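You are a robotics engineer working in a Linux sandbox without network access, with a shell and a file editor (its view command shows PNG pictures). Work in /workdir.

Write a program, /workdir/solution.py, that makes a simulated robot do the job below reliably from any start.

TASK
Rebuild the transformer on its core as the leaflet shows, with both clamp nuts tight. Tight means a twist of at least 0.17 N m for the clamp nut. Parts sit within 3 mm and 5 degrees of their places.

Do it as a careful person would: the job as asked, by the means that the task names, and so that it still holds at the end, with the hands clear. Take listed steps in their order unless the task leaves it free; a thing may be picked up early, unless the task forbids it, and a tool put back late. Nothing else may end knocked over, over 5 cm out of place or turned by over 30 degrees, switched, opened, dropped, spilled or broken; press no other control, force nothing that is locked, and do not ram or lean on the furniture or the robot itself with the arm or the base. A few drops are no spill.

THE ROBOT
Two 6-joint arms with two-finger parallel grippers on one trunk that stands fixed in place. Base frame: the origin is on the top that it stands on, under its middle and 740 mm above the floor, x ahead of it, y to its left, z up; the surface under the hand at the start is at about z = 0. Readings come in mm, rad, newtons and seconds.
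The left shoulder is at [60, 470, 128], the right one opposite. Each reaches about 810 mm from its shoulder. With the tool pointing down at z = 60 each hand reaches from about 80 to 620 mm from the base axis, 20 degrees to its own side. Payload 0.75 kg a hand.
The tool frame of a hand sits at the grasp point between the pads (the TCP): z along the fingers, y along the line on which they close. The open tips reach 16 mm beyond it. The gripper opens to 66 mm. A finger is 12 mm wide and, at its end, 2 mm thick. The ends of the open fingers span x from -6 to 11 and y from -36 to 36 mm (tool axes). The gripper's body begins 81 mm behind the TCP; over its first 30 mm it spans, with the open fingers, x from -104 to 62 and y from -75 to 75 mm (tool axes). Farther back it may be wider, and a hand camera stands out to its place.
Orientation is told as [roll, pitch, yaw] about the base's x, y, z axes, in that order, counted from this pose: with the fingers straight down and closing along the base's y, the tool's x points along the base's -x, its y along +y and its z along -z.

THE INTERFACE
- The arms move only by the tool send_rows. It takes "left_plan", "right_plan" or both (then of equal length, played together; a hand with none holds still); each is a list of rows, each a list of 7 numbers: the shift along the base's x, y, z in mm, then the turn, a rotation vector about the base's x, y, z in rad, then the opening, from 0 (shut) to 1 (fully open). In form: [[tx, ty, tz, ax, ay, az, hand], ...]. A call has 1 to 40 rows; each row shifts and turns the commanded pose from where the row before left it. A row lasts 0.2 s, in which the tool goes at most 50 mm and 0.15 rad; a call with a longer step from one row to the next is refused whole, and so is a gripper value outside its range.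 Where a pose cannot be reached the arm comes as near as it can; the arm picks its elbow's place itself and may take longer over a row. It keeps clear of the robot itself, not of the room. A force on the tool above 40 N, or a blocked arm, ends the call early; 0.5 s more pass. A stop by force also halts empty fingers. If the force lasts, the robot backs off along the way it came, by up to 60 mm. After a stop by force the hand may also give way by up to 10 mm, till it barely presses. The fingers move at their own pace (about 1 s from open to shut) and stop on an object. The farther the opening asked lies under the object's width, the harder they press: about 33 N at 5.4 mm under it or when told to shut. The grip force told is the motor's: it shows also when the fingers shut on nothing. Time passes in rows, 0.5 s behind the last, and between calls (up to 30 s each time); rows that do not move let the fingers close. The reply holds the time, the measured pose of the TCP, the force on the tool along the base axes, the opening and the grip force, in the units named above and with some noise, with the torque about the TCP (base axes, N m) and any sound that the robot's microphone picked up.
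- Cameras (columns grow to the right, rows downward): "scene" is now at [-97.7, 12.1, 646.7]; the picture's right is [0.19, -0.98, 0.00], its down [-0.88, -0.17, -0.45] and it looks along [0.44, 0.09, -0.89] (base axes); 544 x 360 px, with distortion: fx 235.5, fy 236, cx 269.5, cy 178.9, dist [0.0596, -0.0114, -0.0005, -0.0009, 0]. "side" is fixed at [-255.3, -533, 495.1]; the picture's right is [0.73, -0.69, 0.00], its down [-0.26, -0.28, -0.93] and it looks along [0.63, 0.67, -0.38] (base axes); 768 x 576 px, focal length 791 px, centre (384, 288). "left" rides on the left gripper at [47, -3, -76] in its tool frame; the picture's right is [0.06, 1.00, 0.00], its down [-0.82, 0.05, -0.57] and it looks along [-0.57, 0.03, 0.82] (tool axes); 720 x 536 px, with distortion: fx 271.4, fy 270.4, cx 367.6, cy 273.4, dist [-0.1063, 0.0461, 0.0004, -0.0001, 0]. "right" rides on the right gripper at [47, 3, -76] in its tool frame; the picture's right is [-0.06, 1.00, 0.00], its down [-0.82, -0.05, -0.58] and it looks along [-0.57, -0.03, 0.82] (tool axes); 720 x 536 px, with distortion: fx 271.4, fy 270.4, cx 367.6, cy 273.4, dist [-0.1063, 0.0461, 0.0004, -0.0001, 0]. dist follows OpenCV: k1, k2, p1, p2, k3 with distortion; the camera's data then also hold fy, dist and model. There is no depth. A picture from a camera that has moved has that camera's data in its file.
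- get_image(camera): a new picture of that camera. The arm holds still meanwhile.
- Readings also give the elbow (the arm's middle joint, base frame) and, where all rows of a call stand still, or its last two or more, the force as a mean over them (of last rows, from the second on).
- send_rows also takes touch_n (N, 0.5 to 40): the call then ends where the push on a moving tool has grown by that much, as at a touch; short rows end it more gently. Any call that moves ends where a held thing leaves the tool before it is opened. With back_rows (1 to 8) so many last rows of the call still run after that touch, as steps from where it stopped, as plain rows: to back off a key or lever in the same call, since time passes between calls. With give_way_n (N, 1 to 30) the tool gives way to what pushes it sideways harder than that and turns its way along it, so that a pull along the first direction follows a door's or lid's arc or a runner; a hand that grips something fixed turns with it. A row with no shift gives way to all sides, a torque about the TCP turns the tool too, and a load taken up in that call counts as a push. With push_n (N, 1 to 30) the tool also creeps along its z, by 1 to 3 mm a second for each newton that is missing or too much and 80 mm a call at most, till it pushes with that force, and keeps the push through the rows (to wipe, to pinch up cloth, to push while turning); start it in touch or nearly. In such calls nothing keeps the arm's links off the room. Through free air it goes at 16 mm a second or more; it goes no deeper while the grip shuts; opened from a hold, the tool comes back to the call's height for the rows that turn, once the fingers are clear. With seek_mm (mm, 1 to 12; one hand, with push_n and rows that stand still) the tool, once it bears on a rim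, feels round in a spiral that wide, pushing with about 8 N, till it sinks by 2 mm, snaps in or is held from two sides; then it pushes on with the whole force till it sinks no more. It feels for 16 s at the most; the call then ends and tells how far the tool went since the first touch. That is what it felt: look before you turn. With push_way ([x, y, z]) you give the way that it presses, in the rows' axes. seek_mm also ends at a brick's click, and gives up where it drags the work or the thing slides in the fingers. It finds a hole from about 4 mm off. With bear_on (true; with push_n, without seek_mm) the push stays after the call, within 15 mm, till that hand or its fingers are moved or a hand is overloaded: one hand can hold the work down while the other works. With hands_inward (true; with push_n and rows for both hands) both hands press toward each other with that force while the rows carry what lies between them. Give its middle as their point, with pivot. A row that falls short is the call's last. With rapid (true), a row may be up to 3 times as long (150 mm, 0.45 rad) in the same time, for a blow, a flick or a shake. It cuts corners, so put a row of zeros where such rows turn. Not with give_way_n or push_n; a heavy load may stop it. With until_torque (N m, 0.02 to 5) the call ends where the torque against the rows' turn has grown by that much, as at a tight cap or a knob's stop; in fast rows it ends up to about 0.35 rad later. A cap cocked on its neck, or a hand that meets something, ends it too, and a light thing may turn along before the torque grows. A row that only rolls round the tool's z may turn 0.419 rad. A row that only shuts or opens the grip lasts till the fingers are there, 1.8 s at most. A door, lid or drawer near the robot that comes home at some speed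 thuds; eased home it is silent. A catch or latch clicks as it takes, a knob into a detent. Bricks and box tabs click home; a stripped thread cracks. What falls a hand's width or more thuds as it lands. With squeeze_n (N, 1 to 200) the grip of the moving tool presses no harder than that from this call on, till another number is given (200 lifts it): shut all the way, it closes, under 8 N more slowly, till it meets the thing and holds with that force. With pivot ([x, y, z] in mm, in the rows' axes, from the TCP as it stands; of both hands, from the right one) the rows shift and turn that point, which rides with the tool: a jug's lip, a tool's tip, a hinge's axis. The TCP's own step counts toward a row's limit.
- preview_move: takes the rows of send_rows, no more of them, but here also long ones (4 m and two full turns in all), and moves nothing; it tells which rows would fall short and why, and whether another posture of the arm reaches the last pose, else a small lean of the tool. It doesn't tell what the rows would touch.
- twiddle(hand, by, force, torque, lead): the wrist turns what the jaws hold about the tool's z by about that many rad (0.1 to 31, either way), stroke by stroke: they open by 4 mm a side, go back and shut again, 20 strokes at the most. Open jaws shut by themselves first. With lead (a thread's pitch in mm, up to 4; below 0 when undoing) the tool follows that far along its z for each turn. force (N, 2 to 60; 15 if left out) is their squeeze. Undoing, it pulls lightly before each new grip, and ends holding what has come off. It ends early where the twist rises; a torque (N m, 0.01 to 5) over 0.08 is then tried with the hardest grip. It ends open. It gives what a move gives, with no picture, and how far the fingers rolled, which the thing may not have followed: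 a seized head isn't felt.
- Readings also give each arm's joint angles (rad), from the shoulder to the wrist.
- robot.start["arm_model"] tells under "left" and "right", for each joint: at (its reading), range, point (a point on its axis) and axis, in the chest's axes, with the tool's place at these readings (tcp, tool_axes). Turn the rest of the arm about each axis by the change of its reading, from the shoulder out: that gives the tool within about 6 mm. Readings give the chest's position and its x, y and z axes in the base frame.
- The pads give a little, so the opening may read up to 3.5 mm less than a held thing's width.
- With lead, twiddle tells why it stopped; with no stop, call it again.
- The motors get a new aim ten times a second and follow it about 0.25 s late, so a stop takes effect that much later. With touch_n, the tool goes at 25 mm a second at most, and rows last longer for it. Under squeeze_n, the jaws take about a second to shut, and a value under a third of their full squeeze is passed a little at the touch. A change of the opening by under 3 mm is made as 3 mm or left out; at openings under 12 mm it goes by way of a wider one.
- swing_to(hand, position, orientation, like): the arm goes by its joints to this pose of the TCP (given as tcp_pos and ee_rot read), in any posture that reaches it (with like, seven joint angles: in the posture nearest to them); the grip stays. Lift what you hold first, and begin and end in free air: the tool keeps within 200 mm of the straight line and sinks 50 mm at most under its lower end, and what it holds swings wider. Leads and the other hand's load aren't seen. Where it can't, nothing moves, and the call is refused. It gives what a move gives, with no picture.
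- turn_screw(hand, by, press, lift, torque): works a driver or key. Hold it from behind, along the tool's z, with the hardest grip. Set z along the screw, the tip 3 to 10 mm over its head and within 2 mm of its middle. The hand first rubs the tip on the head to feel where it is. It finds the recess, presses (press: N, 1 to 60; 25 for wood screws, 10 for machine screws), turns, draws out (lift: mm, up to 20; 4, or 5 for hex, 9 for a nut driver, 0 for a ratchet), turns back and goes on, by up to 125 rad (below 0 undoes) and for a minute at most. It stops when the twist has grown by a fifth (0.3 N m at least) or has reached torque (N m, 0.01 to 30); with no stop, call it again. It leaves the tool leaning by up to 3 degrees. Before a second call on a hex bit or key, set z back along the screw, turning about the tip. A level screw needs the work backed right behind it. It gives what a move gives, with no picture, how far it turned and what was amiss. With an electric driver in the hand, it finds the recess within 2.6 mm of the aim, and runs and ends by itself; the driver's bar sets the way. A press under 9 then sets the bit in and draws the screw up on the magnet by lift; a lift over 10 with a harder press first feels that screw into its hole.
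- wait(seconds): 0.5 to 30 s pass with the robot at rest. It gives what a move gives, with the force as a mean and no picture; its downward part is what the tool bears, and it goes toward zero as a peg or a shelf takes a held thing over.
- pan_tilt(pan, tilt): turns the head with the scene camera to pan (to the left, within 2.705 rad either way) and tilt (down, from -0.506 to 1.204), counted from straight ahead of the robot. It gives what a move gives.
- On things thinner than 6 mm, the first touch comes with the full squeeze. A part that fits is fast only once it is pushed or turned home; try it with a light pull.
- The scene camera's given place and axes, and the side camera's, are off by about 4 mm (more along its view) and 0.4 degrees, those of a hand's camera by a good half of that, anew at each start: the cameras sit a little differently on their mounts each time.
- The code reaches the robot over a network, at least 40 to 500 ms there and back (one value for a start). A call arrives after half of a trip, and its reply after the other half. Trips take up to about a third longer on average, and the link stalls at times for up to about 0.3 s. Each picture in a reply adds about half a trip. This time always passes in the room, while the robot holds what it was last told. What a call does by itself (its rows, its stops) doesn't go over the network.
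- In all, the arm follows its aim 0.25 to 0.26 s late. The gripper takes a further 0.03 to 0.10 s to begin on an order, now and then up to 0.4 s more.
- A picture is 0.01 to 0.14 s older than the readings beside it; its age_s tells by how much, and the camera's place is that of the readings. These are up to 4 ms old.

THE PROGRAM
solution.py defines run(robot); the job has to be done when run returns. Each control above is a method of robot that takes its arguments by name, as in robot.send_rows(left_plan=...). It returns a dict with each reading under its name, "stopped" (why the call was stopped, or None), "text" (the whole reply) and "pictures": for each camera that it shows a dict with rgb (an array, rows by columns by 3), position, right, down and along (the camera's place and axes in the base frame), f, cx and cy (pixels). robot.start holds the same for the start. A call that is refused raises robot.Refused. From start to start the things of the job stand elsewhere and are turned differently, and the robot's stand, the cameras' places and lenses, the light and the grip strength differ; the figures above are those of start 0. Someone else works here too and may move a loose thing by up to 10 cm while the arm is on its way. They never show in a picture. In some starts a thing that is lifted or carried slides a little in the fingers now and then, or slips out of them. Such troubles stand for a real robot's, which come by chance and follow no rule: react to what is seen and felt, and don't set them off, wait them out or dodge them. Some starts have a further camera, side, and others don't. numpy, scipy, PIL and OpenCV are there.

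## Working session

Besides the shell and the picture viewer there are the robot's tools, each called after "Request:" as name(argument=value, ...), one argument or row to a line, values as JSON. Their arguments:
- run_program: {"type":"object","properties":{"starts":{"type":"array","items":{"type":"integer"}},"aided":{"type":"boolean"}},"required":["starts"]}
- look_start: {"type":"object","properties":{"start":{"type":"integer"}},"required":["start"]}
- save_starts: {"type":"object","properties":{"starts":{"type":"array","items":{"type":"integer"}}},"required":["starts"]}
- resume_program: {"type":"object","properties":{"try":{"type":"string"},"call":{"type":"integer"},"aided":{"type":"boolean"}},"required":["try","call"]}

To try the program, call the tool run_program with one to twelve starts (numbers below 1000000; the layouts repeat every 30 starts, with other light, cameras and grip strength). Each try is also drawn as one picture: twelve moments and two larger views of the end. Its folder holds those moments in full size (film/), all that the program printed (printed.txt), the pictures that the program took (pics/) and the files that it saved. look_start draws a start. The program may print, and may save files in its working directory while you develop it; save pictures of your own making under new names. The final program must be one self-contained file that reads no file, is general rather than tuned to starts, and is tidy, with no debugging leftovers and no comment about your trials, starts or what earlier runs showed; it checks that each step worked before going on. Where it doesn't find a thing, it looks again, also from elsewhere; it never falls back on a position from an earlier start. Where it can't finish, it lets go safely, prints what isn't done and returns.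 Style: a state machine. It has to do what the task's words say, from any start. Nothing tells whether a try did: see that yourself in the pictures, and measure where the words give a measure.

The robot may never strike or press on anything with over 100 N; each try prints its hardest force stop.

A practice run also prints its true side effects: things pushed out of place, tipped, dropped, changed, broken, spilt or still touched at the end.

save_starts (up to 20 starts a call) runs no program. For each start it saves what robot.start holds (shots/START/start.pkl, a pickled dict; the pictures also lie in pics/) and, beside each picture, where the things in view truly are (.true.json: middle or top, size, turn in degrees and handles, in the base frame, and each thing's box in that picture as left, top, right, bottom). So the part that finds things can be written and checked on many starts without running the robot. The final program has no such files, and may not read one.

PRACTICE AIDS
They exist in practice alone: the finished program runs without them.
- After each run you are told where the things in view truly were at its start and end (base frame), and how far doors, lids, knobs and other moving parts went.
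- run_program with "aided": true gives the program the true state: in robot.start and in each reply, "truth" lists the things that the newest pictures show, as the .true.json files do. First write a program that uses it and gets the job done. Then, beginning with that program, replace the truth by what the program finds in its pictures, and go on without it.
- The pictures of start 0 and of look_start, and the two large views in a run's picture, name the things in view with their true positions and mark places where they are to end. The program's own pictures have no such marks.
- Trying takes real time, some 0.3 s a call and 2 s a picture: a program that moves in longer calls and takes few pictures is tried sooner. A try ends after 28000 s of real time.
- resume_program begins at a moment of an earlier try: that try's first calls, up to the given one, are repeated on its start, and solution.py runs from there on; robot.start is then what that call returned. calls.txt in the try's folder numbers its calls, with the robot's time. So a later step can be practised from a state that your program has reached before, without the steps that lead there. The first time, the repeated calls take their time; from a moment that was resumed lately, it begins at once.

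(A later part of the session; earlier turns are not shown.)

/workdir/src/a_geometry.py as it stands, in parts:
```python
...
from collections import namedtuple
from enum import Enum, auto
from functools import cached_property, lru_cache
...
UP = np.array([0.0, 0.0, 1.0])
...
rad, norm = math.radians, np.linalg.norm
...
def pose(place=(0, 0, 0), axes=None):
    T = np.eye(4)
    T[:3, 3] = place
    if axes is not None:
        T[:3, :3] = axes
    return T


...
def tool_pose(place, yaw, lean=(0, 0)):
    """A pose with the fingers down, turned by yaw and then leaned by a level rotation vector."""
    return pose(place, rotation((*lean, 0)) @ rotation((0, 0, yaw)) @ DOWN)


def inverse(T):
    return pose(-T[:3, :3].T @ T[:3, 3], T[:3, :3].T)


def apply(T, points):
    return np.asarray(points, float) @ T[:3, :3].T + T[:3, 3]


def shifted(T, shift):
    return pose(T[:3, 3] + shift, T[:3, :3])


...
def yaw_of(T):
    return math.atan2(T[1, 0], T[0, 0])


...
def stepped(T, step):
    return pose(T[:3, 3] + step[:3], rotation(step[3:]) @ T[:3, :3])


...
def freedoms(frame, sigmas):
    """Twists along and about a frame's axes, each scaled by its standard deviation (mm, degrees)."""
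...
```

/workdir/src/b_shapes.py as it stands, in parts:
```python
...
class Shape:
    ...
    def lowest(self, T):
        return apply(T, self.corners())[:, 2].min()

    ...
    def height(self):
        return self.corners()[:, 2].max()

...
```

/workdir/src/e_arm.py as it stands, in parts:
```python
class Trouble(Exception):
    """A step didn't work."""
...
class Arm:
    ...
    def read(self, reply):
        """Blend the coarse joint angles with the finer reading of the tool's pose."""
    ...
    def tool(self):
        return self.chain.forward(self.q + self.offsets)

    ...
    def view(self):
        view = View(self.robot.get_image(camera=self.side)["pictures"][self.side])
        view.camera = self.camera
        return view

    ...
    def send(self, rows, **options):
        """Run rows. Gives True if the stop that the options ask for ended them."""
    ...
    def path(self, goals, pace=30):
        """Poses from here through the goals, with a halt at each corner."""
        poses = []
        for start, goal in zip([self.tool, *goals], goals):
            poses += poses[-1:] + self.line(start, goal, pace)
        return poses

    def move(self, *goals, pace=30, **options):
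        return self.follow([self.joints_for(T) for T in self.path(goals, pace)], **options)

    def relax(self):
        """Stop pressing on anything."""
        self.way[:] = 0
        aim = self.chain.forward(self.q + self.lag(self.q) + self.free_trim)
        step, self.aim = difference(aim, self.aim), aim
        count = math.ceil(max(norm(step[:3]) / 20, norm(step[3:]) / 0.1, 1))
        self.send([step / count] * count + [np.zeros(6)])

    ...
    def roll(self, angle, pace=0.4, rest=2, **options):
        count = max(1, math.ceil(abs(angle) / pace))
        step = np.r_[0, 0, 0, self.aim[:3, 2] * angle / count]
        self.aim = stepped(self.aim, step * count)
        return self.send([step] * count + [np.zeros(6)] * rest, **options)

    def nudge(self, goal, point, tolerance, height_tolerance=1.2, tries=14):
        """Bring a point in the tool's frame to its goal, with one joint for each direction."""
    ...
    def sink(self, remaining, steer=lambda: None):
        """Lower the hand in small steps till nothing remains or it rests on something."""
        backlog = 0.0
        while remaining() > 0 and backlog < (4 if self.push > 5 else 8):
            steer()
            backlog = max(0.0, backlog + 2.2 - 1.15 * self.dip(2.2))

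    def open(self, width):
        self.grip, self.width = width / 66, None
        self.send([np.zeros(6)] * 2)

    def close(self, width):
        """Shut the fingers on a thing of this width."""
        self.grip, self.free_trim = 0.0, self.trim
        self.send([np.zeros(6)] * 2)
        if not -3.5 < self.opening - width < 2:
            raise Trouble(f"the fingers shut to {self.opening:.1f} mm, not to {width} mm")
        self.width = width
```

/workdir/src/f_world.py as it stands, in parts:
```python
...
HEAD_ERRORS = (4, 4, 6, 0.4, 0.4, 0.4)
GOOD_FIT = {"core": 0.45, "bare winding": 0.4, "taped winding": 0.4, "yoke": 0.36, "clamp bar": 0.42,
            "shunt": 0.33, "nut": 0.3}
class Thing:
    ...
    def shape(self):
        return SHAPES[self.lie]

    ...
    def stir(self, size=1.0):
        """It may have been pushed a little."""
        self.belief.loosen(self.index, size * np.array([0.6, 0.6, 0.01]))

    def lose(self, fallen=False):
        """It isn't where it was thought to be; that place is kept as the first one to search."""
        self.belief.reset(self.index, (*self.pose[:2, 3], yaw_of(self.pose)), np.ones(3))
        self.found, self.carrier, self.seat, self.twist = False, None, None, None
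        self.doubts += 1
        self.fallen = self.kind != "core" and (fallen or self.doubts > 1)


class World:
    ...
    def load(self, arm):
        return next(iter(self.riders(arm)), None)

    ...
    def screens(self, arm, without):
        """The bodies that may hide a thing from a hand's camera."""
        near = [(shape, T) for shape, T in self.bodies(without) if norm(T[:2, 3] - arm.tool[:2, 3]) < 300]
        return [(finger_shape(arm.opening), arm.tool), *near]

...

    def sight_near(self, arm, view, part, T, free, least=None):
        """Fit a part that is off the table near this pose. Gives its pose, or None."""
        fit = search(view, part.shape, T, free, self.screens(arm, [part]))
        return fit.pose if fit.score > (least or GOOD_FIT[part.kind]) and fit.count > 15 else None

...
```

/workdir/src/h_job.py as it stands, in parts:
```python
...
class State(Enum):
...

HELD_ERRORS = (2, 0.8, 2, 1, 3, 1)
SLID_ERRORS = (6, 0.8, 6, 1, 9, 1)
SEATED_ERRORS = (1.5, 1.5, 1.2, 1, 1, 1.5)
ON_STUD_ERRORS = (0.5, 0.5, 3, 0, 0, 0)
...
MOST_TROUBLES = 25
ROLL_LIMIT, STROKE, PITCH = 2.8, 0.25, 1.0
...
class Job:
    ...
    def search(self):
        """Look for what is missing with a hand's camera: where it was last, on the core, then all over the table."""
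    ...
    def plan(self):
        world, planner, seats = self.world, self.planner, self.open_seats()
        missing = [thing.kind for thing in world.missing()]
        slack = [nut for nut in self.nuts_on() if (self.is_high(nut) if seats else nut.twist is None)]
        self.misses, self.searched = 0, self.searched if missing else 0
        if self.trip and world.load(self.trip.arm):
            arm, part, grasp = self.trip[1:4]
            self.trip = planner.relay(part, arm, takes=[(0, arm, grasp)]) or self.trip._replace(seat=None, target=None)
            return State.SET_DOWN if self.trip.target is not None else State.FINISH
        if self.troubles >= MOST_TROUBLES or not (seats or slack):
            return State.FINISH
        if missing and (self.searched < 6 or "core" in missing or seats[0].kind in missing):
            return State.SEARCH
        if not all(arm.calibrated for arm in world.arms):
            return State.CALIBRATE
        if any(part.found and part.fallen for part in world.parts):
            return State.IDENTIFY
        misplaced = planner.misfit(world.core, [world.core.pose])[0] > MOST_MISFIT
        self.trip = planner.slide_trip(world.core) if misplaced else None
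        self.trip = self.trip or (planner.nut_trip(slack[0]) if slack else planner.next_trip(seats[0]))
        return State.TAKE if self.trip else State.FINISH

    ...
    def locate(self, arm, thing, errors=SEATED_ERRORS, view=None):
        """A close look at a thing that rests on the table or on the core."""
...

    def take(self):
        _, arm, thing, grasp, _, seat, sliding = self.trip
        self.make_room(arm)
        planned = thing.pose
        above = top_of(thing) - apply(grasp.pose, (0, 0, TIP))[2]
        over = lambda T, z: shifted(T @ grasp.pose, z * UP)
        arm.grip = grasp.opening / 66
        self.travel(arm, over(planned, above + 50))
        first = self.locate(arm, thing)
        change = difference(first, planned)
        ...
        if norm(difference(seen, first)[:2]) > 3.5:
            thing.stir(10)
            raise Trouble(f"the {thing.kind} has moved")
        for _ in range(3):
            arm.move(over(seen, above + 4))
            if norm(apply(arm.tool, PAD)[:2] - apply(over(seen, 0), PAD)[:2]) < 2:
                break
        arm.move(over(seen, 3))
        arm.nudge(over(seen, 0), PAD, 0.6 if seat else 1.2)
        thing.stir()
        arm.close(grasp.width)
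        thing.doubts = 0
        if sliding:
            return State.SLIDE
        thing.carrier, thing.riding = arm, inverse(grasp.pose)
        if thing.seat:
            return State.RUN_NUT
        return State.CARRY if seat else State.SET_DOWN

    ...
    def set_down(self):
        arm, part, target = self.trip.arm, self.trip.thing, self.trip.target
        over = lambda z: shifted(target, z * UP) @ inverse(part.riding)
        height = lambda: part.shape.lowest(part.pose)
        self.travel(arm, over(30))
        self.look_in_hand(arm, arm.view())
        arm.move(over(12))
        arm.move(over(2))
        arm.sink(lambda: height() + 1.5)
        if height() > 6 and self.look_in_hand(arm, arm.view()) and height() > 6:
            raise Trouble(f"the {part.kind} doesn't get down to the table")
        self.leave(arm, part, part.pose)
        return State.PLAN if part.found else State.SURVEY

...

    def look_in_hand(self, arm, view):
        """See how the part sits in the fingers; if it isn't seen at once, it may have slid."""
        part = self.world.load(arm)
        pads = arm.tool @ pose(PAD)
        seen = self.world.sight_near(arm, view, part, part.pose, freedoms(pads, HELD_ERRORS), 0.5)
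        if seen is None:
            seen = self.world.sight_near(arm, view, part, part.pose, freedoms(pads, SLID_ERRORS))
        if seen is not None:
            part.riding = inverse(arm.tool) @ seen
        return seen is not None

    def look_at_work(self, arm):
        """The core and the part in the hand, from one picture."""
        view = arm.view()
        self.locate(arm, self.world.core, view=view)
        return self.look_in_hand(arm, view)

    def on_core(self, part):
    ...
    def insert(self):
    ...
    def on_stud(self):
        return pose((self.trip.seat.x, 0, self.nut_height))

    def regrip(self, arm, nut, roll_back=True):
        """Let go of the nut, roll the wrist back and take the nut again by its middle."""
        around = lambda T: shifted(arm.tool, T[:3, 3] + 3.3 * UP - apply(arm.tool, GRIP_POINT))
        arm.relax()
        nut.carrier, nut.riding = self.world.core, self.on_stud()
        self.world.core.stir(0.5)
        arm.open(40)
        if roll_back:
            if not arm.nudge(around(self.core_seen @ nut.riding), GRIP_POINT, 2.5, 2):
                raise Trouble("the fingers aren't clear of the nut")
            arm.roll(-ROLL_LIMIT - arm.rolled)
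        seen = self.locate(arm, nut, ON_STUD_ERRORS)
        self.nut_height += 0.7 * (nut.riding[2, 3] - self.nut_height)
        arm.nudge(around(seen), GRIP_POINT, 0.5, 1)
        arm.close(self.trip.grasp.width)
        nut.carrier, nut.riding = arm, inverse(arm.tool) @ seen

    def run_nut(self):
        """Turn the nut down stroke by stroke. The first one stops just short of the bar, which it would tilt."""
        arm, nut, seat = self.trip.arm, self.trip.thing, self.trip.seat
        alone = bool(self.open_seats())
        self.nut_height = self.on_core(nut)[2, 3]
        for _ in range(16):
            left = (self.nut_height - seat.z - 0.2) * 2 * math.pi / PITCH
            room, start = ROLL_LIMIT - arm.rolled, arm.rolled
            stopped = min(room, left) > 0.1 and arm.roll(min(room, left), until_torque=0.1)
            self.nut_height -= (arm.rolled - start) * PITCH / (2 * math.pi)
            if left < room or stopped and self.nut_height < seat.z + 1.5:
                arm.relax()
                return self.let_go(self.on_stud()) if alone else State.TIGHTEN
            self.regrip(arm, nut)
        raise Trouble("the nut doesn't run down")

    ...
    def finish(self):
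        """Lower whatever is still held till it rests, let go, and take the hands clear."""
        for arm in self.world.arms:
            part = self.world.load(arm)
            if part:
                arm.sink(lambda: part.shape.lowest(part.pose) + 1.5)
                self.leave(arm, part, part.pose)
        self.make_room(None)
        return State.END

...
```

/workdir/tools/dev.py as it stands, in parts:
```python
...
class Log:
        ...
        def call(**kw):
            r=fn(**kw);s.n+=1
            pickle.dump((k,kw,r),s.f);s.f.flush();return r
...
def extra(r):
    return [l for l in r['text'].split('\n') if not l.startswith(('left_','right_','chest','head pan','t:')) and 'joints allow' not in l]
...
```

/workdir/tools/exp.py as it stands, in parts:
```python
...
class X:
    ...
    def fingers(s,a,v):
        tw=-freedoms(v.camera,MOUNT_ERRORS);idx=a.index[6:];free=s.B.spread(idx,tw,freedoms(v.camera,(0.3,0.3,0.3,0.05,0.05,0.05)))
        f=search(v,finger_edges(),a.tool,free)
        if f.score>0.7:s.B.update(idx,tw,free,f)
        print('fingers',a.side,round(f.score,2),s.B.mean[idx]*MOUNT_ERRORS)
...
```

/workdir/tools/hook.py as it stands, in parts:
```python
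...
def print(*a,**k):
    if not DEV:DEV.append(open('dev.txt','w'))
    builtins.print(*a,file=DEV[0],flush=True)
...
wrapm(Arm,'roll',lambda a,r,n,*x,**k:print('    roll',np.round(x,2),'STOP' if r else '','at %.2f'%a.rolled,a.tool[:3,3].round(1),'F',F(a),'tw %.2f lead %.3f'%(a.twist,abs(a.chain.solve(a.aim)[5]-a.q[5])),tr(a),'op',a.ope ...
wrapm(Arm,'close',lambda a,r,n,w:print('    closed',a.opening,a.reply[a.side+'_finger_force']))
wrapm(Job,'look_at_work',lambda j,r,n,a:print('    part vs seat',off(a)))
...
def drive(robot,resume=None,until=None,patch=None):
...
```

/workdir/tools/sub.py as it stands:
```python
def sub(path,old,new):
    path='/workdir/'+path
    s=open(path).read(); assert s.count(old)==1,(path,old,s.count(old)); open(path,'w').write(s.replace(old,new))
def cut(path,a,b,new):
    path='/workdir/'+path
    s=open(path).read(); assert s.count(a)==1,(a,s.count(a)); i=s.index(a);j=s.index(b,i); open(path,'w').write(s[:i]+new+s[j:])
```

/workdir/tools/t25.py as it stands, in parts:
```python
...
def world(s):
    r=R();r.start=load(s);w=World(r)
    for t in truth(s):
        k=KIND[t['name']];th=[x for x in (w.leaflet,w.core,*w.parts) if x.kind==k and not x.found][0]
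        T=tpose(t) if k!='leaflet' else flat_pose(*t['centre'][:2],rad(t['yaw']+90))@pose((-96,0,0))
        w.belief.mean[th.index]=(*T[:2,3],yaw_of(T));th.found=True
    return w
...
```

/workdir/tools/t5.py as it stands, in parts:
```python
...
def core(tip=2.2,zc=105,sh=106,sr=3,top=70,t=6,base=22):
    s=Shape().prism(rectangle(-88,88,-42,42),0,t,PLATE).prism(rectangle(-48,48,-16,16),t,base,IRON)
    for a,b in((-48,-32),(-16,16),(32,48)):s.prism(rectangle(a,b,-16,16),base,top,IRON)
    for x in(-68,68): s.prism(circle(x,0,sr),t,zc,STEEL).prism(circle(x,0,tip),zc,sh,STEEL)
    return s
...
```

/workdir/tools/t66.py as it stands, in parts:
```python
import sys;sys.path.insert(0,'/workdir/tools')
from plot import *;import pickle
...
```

View /tmp/m.png

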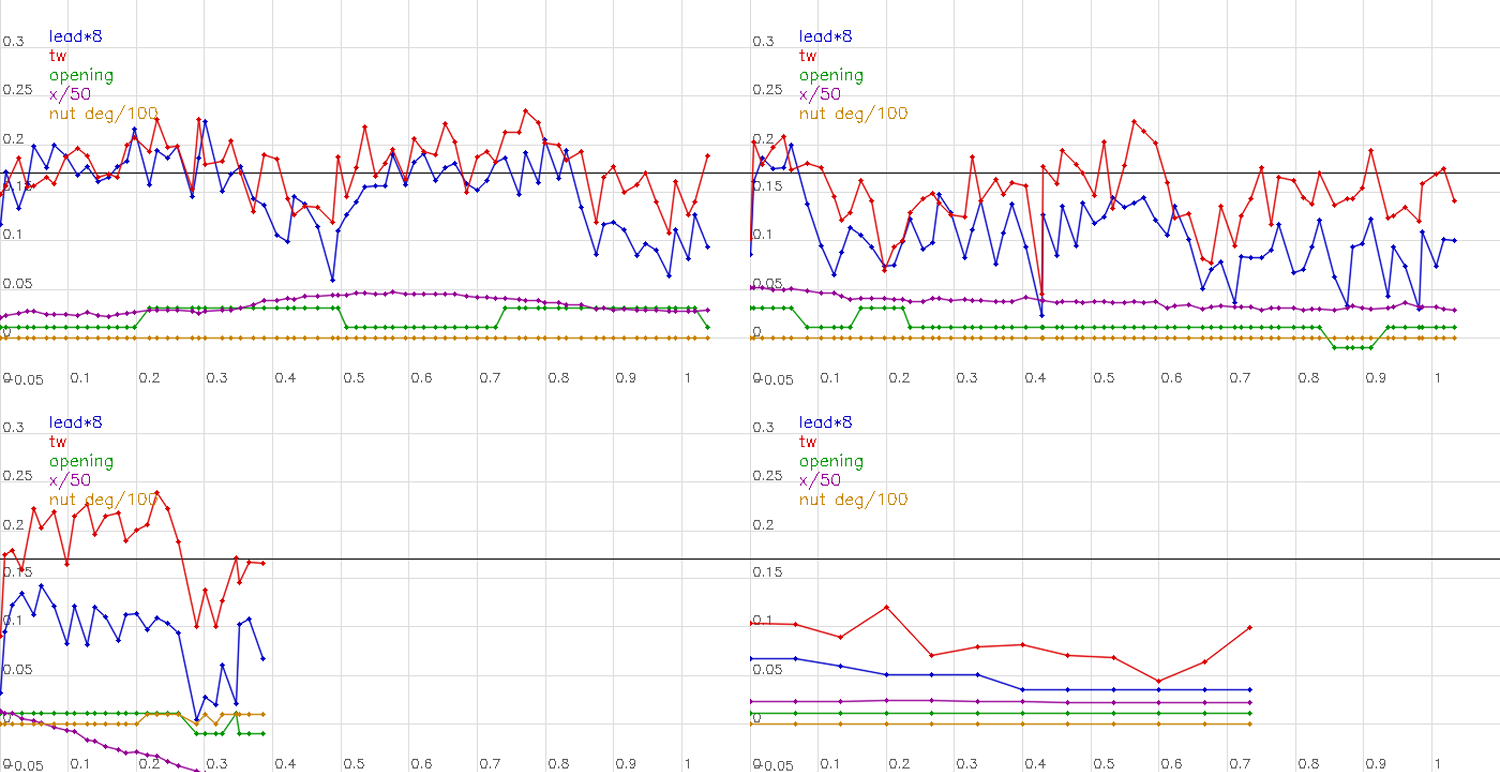

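```bash
cd /workdir && cp -r src src_v3 && cat tools/sub.py && cat > /tmp/e1.py <<'EOF'
import sys;sys.path.insert(0,'/workdir/tools')
from sub import *
J='/workdir/src/h_job.py';W='/workdir/src/f_world.py';A='/workdir/src/e_arm.py';G='/workdir/src/a_geometry.py'
sub(J,'''HELD_ERRORS = (2, 0.8, 2, 1, 3, 1)
SLID_ERRORS = (6, 0.8, 6, 1, 9, 1)
''','''TAKEN_ERRORS = (1.5, 0.8, 2, 1, 2.5, 1)     # of a part's place in the fingers: before it has been seen there,
KEPT_ERRORS = (0.4, 0.4, 2, 0.5, 1.5, 0.5)  # since then,
SLID_ERRORS = (4, 0.8, 5, 1, 7, 1)          # and if it has slid
''')
cut(J,'    def look_in_hand(','    def look_at_work(','''    def look_in_hand(self, arm, view):
        """See how the part sits in the fingers. It has slid only if that fits clearly better, and never upward."""
        part = self.world.load(arm)
        fit, slid = (self.world.fit_near(arm, view, part, part.pose, freedoms(arm.tool @ pose(PAD), errors))
                     for errors in (KEPT_ERRORS if part.inspected else TAKEN_ERRORS, SLID_ERRORS))
        if slid.score > max(fit.score + 0.1, 0.55) and slid.pose[2, 3] < part.pose[2, 3] + 1:
            fit = slid
        if fit.score > 0.45:
            part.riding, part.inspected = inverse(arm.tool) @ fit.pose, True

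''')
sub(J,"        return self.look_in_hand(arm, view)\n","        self.look_in_hand(arm, view)\n")
sub(J,'''        if height() > 6 and self.look_in_hand(arm, arm.view()) and height() > 6:
''','''        if height() > 6:
            self.look_in_hand(arm, arm.view())
        if height() > 6:
''')
sub(J,'''        arm.nudge(over(seen, 0), PAD, 0.6 if seat else 1.2)
        thing.stir()
        arm.close(grasp.width)
        thing.doubts = 0
        if sliding:
            return State.SLIDE
        thing.carrier, thing.riding = arm, inverse(grasp.pose)
''','''        thing.stir()
        self.pinch(arm, thing, over(seen, 0), PAD, 0.6 if seat else 1.2)
        thing.doubts = 0
        if sliding:
            return State.SLIDE
        thing.carrier, thing.riding, thing.inspected = arm, inverse(grasp.pose), False
''')
sub(J,'''    def take(self):
''','''    def pinch(self, arm, thing, goal, point, tolerance):
        """Bring the open fingers to their goal round a thing, and shut them."""
        width = self.trip.grasp.width
        arm.nudge(goal, point, tolerance, 1.1)
        if norm(apply(goal, point) - apply(arm.tool, point)) > 4:
            thing.lose()
            raise Trouble(f"the fingers don't get round the {thing.kind}")
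        if not arm.close(width):
            thing.lose(fallen=not thing.carrier)
            raise Trouble(f"the fingers shut to {arm.opening:.1f} mm on the {thing.kind}, not to {width} mm")

    def take(self):
''')
cut(J,'    def regrip(','    def run_nut(','''    def regrip(self, arm, nut, roll_back=True):
        """Let go of the nut, roll the wrist back above it and take it again by its middle."""
        around = lambda T, z=0: shifted(arm.tool, T[:3, 3] + (3.3 + z) * UP - apply(arm.tool, GRIP_POINT))
        arm.relax()
        nut.carrier, nut.riding = self.world.core, self.on_stud()
        self.world.core.stir(0.5)
        arm.open(44)
        if roll_back:
            arm.move(around(self.core_seen @ nut.riding, 15))
            arm.roll(-ROLL_LIMIT - arm.rolled)
        seen = self.locate(arm, nut, ON_STUD_ERRORS)
        self.nut_height += 0.7 * (nut.riding[2, 3] - self.nut_height)
        if roll_back:
            arm.move(around(seen, 2))
        self.pinch(arm, nut, around(seen), GRIP_POINT, 0.5)
        nut.carrier, nut.riding = arm, inverse(arm.tool) @ seen

''')
sub(J,'''            return State.SET_DOWN if self.trip.target is not None else State.FINISH
''','''            return State.FINISH if self.trip.target is None or self.troubles > MOST_TROUBLES else State.SET_DOWN
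''')
sub(J,'''                arm.sink(lambda: part.shape.lowest(part.pose) + 1.5)
''','''                with suppress(Trouble):
                    arm.sink(lambda: part.shape.lowest(part.pose) + 1.5)
''')
sub(G,"from enum import","from contextlib import suppress\nfrom enum import")
sub(A,'''        """Shut the fingers on a thing of this width."""''','''        """Shut the fingers; gives True if they hold a thing of this width."""''')
sub(A,'''        if not -3.5 < self.opening - width < 2:
            raise Trouble(f"the fingers shut to {self.opening:.1f} mm, not to {width} mm")
        self.width = width
''','''        self.width = width if -3.5 < self.opening - width < 2 else None
        return self.width is not None
''')
sub(W,'''    def sight_near(self, arm, view, part, T, free, least=None):
        """Fit a part that is off the table near this pose. Gives its pose, or None."""
        fit = search(view, part.shape, T, free, self.screens(arm, [part]))
''','''    def fit_near(self, arm, view, part, T, free):
        return search(view, part.shape, T, free, self.screens(arm, [part]))

    def sight_near(self, arm, view, part, T, free, least=None):
        """Fit a part that is off the table near this pose. Gives its pose, or None."""
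        fit = self.fit_near(arm, view, part, T, free)
''')
sub(W,'"yoke": 0.36','"yoke": 0.27')
EOF
python /tmp/e1.py; ls runs/033_start21 | grep ck | sort -t k -k2 -n | tail -14 | tr '\n' ' '; ls runs/033_start22 | grep ck | sort -t k -k2 -n | tail -8 | tr '\n' ' '
```

```text
def sub(path,old,new):
    path='/workdir/'+path
    s=open(path).read(); assert s.count(old)==1,(path,old,s.count(old)); open(path,'w').write(s.replace(old,new))
def cut(path,a,b,new):
    path='/workdir/'+path
    s=open(path).read(); assert s.count(a)==1,(a,s.count(a)); i=s.index(a);j=s.index(b,i); open(path,'w').write(s[:i]+new+s[j:])
ck359_INSERT.pkl ck371_RUN_NUT.pkl ck423_TIGHTEN.pkl ck501_RECOVER.pkl ck504_SURVEY.pkl ck506_TAKE.pkl ck518_RUN_NUT.pkl ck519_TIGHTEN.pkl ck582_CHECK.pkl ck583_TAKE.pkl ck593_RUN_NUT.pkl ck594_TIGHTEN.pkl ck668_CHECK.pkl ck669_FINISH.pkl ck416_RUN_NUT.pkl ck480_TIGHTEN.pkl ck539_CHECK.pkl ck540_TAKE.pkl ck550_RUN_NUT.pkl ck551_TIGHTEN.pkl ck622_CHECK.pkl ck623_FINISH.pkl Traceback (most recent call last):
  File "/tmp/e1.py", line 4, in <module>
    sub(J,'''HELD_ERRORS = (2, 0.8, 2, 1, 3, 1)
    ~~~^^^^^^^^^^^^^^^^^^^^^^^^^^^^^^^^^^^^^^^^
    SLID_ERRORS = (6, 0.8, 6, 1, 9, 1)
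    ^^^^^^^^^^^^^^^^^^^^^^^^^^^^^^^^^^
    ...<2 lines>...
    SLID_ERRORS = (4, 0.8, 5, 1, 7, 1)          # and if it has slid
    ^^^^^^^^^^^^^^^^^^^^^^^^^^^^^^^^^^^^^^^^^^^^^^^^^^^^^^^^^^^^^^^^
    ''')
    ^^^^
  File "/workdir/tools/sub.py", line 3, in sub
    s=open(path).read(); assert s.count(old)==1,(path,old,s.count(old)); open(path,'w').write(s.replace(old,new))
      ~~~~^^^^^^
FileNotFoundError: [Errno 2] No such file or directory: '/workdir//workdir/src/h_job.py'
```

```bash
cd /workdir && python - <<'EOF'
s=open('/tmp/e1.py').read().replace("'/workdir/src/","'src/")
a=s.index("        width = self.trip.grasp.width\n");b=s.index("    def take(self):\n''')")
s=s[:a]+'''        arm.nudge(goal, point, tolerance, 1.1)
        if norm(apply(goal, point) - apply(arm.tool, point)) > 4 or not arm.close(self.trip.grasp.width):
            if not thing.carrier:
                thing.lose(fallen=True)
            raise Trouble(f"the fingers don't get hold of the {thing.kind}")

'''+s[b:]
open('/tmp/e1.py','w').write(s)
EOF
python /tmp/e1.py && cat > tools/nutexp.py <<'EOF'
from hook import *
import hook
def nyaw(j):
    arm=j.trip.arm;S=j.core_seen@pose((j.trip.seat.x,0,104));T=arm.reply['truth']
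    ny=[t['yaw'] for t in T if 'nut' in t['name'] and norm(np.array(t['centre'])-S[:3,3])<25];c=[t['yaw'] for t in T if 'core' in t['name']]
    return (ny[0]-c[0]+720)%360 if ny and c else -1
def wander(j):
    return apply(inverse(j.trip.arm.tool),(j.core_seen@j.on_stud())[:3,3])[0]-GRIP_POINT[0]
def strokes(j,name,n,rows,**opt):
    """rows: list of roll angles of one call."""
    arm,nut=j.trip.arm,j.trip.thing;out=[];total=sum(rows)
    for _ in range(n):
        if arm.rolled>ROLL_LIMIT-total or abs(wander(j))>1.8:
            j.regrip(arm,nut,arm.rolled>ROLL_LIMIT-total);out.append('|')
        R=[np.r_[0,0,0,arm.aim[:3,2]*a] for a in rows];arm.aim=stepped(arm.aim,sum(R));r0=arm.rolled
        st=arm.send(R,**opt);out.append('%d:%.2f%s(%.1f)'%(nyaw(j),arm.twist,'S%.2f'%(arm.rolled-r0) if st else '',wander(j)))
    builtins.print(name,' '.join(out),flush=True)
EOF
cat > solution.py <<'EOF'
import sys; sys.path.insert(0,'/workdir/tools')
from nutexp import *
def tighten(j):
    arm,nut=j.trip.arm,j.trip.thing
    j.regrip(arm,nut)
    strokes(j,'slow',20,[0.125,0.125,0,0,0,0])
    strokes(j,'fast 0.41',16,[0.41,0,0])
    strokes(j,'rapid 0.55',16,[0.55,0,0],rapid=True)
    strokes(j,'slow',10,[0.125,0.125,0,0,0,0])
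    return State.END
Job.tighten=tighten
def run(robot):
    drive(robot,resume='033_start21/ck594_TIGHTEN')
EOF
sed -i "s/wrapm(Arm,'close',lambda a,r,n,w:print('    closed',/wrapm(Arm,'close',lambda a,r,n,w:print('    closed',r,/" tools/hook.py; python -c "
import sys;sys.path.insert(0,'tools');import nutexp"
```

```text
(no output)
```

Request:
resume_program(
  try="033_start21",
  call=594,
  aided=true,
)

```text
start 21: the program crashed; ended at 1060 s after 107 calls; force stops 0; side effects: tf nut1 is still touched; picture: runs/034_start21/film.png
truly, at the start (base frame, mm): transformer core middle [332.0, -25.0, 53.0], turned -84.0 degrees; bare winding middle [333.0, 136.0, 10.0], turned 133.0 degrees; taped winding middle [403.0, -191.0, 10.0], turned -54.0 degrees; iron yoke middle [151.0, -50.0, 8.0], turned 89.0 degrees; clamp bar middle [433.0, 34.0, 5.0], turned -90.0 degrees; small iron shunt middle [207.0, -168.0, 5.0], turned 59.0 degrees; small iron shunt middle [479.0, -107.0, 5.0], turned -81.0 degrees; clamp nut middle [230.0, 3.0, 7.0], turned -104.0 degrees; clamp nut middle [234.0, -47.0, 7.0], turned 103.0 degrees; leaflet middle [620.0, -23.0, 133.0], turned -89.0 degrees
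truly, at the end (base frame, mm): transformer core middle [331.0, -25.0, 53.0], turned -85.0 degrees; bare winding middle [332.0, -26.0, 33.0], turned 95.0 degrees; taped winding middle [331.0, -25.0, 61.0], turned 95.0 degrees; iron yoke middle [332.0, -25.0, 79.0], turned 95.0 degrees; clamp bar middle [331.0, -26.0, 92.0], turned -85.0 degrees; small iron shunt middle [333.0, -48.0, 47.0], turned 95.0 degrees; small iron shunt middle [331.0, 0.0, 47.0], turned -86.0 degrees; clamp nut middle [326.0, 43.0, 104.0], turned 172.0 degrees; clamp nut middle [337.0, -93.0, 104.0], turned 147.0 degrees; leaflet middle [620.0, -23.0, 133.0], turned -89.0 degrees
slow 334:0.10(0.2) 320:0.06(0.6) 305:0.10(0.6) 292:0.14(0.6) 277:0.15(0.6) 263:0.14(0.8) 249:0.18(0.8) 244:0.12(0.2) 243:0.17(-1.2) 239:0.17(-2.5) | 239:0.10(0.7) 238:0.16(0.7) 238:0.12(0.7) 238:0.18(1.0) 238:0.12(0.9) 238:0.11(0.5) 238:0.13(0.7) 238:0.11(1.2) 237:0.08(-0.6) 237:0.12(-1.2)
fast 0.41 234:0.20(-4.4) | 234:0.18(0.8) 234:0.18(2.4) | 234:0.14(-4.8) | 233:0.21(2.9) | 233:0.19(0.5) 233:0.14(0.3) 233:0.17(0.5) 233:0.17(0.7) 233:0.17(-0.1) 233:0.16(-0.6) 232:0.10(-5.9) | 232:0.11(1.0) 232:0.19(0.4) | 232:0.19(-0.6) 232:0.19(0.2)
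Traceback (most recent call last):
  File "solution.py", line 13, in run
    drive(robot,resume='033_start21/ck594_TIGHTEN')
    ~~~~~^^^^^^^^^^^^^^^^^^^^^^^^^^^^^^^^^^^^^^^^^^
  File "/workdir/tools/hook.py", line 72, in drive
    job.advance()
    ~~~~~~~~~~~^^
  File "/workdir/src/h_job.py", line 62, in advance
    self.state = getattr(self, self.state.name.lower())()
                 ~~~~~~~~~~~~~~~~~~~~~~~~~~~~~~~~~~~~~~^^
  File "solution.py", line 8, in tighten
    strokes(j,'rapid 0.55',16,[0.55,0,0],rapid=True)
    ~~~~~~~^^^^^^^^^^^^^^^^^^^^^^^^^^^^^^^^^^^^^^^^^
  File "/workdir/tools/nutexp.py", line 16, in strokes
    st=arm.send(R,**opt);out.append('%d:%.2f%s(%.1f)'%(nyaw(j),arm.twist,'S%.2f'%(arm.rolled-r0) if st else '',wander(j)))
  File "/workdir/src/e_arm.py", line 165, in send
    self.read(self.robot.send_rows(**{f"{self.side}_plan": plan}, **options))
              ~~~~~~~~~~~~~~~~~~~~^^^^^^^^^^^^^^^^^^^^^^^^^^^^^^^^^^^^^^^^^^
  File "/workdir/tools/dev.py", line 14, in call
    r=fn(**kw);s.n+=1
Refused: row 1 steps farther than a row can; nothing moved
```

```bash
cd /workdir && cat >> tools/nutexp.py <<'EOF'
def show(j,tag):
    a=j.trip.arm;S=apply(inverse(a.tool),apply(j.core_seen@j.on_stud(),(0,0,14)))-GRIP_POINT
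    builtins.print(tag,'nut',nyaw(j),'at %.2f tw %.2f'%(a.rolled,a.twist),'F',F(a),'nut in tool',S.round(1),'tilt',np.degrees(a.tool[2,:2]).round(1),'op',a.opening,'t',a.reply['t'],[e for e in extra(a.reply) if 'so far' not in e],flush=True)
def raw(a,rows,**opt):
    a.read(a.robot.send_rows(**{a.side+'_plan':[[*map(float,r),a.grip] for r in rows]},**opt))
def onto(j,at=-1.5,width=17):
    arm,nut=j.trip.arm,j.trip.thing
    def around(T,z):
        G=tool_pose((0,0,0),yaw_of(arm.tool@pose(axes=DOWN)));return shifted(G,T[:3,3]+z*UP-apply(G,GRIP_POINT))
    arm.relax();nut.carrier,nut.riding=j.world.core,j.on_stud();arm.open(44)
    arm.move(around(j.core_seen@nut.riding,24));arm.roll(at-arm.rolled)
    seen=j.locate(arm,nut,ON_STUD_ERRORS);arm.open(width)
    arm.move(around(seen,17));arm.nudge(around(seen,16),GRIP_POINT,0.4,1);arm.free_trim=arm.trim;show(j,'over')
EOF
cat > solution.py <<'EOF'
import sys; sys.path.insert(0,'/workdir/tools')
from nutexp import *
def tighten(j):
    arm,nut=j.trip.arm,j.trip.thing
    j.regrip(arm,nut)
    strokes(j,'slow',12,[0.125,0.125,0,0,0,0])
    onto(j)
    Z=np.zeros(6)
    raw(arm,[Z]*10,push_n=10,bear_on=True);show(j,'push10')
    raw(arm,[Z]*10,push_n=28,bear_on=True);show(j,'push28')
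    for k in range(8):
        raw(arm,[np.r_[0,0,0,arm.aim[:3,2]*0.1]]*2+[Z]*3,push_n=28,bear_on=True);show(j,'roll')
        if norm(apply(inverse(arm.tool),apply(j.core_seen@j.on_stud(),(0,0,14)))-GRIP_POINT)>4:break
    raw(arm,[np.r_[0,0,15,0,0,0]]*3+[Z]);show(j,'up')
    return State.END
Job.tighten=tighten
def run(robot):
    drive(robot,resume='033_start21/ck594_TIGHTEN')
EOF
```

```text
(no output)
```

Request:
resume_program(
  try="033_start21",
  call=594,
  aided=true,
)

```text
start 21: the program ran to its end; ended at 980 s after 44 calls; force stops 0; side effects: none; picture: runs/035_start21/film.png
truly, at the start (base frame, mm): transformer core middle [332.0, -25.0, 53.0], turned -84.0 degrees; bare winding middle [333.0, 136.0, 10.0], turned 133.0 degrees; taped winding middle [403.0, -191.0, 10.0], turned -54.0 degrees; iron yoke middle [151.0, -50.0, 8.0], turned 89.0 degrees; clamp bar middle [433.0, 34.0, 5.0], turned -90.0 degrees; small iron shunt middle [207.0, -168.0, 5.0], turned 59.0 degrees; small iron shunt middle [479.0, -107.0, 5.0], turned -81.0 degrees; clamp nut middle [230.0, 3.0, 7.0], turned -104.0 degrees; clamp nut middle [234.0, -47.0, 7.0], turned 103.0 degrees; leaflet middle [620.0, -23.0, 133.0], turned -89.0 degrees
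truly, at the end (base frame, mm): transformer core middle [332.0, -25.0, 53.0], turned -85.0 degrees; bare winding middle [333.0, -25.0, 33.0], turned 95.0 degrees; taped winding middle [332.0, -24.0, 61.0], turned 96.0 degrees; iron yoke middle [333.0, -24.0, 79.0], turned 95.0 degrees; clamp bar middle [331.0, -25.0, 92.0], turned -85.0 degrees; small iron shunt middle [334.0, -48.0, 47.0], turned 95.0 degrees; small iron shunt middle [331.0, 0.0, 47.0], turned -85.0 degrees; clamp nut middle [326.0, 43.0, 104.0], turned 173.0 degrees; clamp nut middle [338.0, -92.0, 104.0], turned 153.0 degrees; leaflet middle [620.0, -23.0, 133.0], turned -89.0 degrees
slow 334:0.09(0.0) 320:0.09(0.2) 305:0.11(0.2) 291:0.09(0.3) 277:0.13(0.4) 263:0.10(0.5) 249:0.17(0.3) 244:0.14(-0.5) 244:0.18(-0.9) 238:0.18(-2.6) | 238:0.15(0.4) 238:0.17(0.5)
over nut 238.0 at -1.50 tw 0.04 F [ 2  2 -1] nut in tool [ 0.1 -0.3  2.6] tilt [-0.1 -0.2] op 17.2 t 971.3 []
push10 nut 238.0 at -1.50 tw -0.03 F [ 3  2 13] nut in tool [ 0.8  2.1 -0.5] tilt [-0.4 -1.9] op 18.3 t 974.2 []
push28 nut 238.0 at -1.50 tw 0.01 F [-4 -3 22] nut in tool [ 5.1  6.  -0.6] tilt [-0.9 -4.3] op 17.2 t 976.8 []
roll nut 238.0 at -1.31 tw 0.09 F [-2 -3 31] nut in tool [ 4.5  6.8 -0.5] tilt [-1.7 -4.6] op 17.8 t 978.5 []
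up nut 238.0 at -1.30 tw 0.02 F [-3 -4 -2] nut in tool [ 2.5 -0.1 12.7] tilt [-0.5 -0.9] op 17.2 t 980.0 []
c638 Not done: a nut isn't tightened
real 98 s
```

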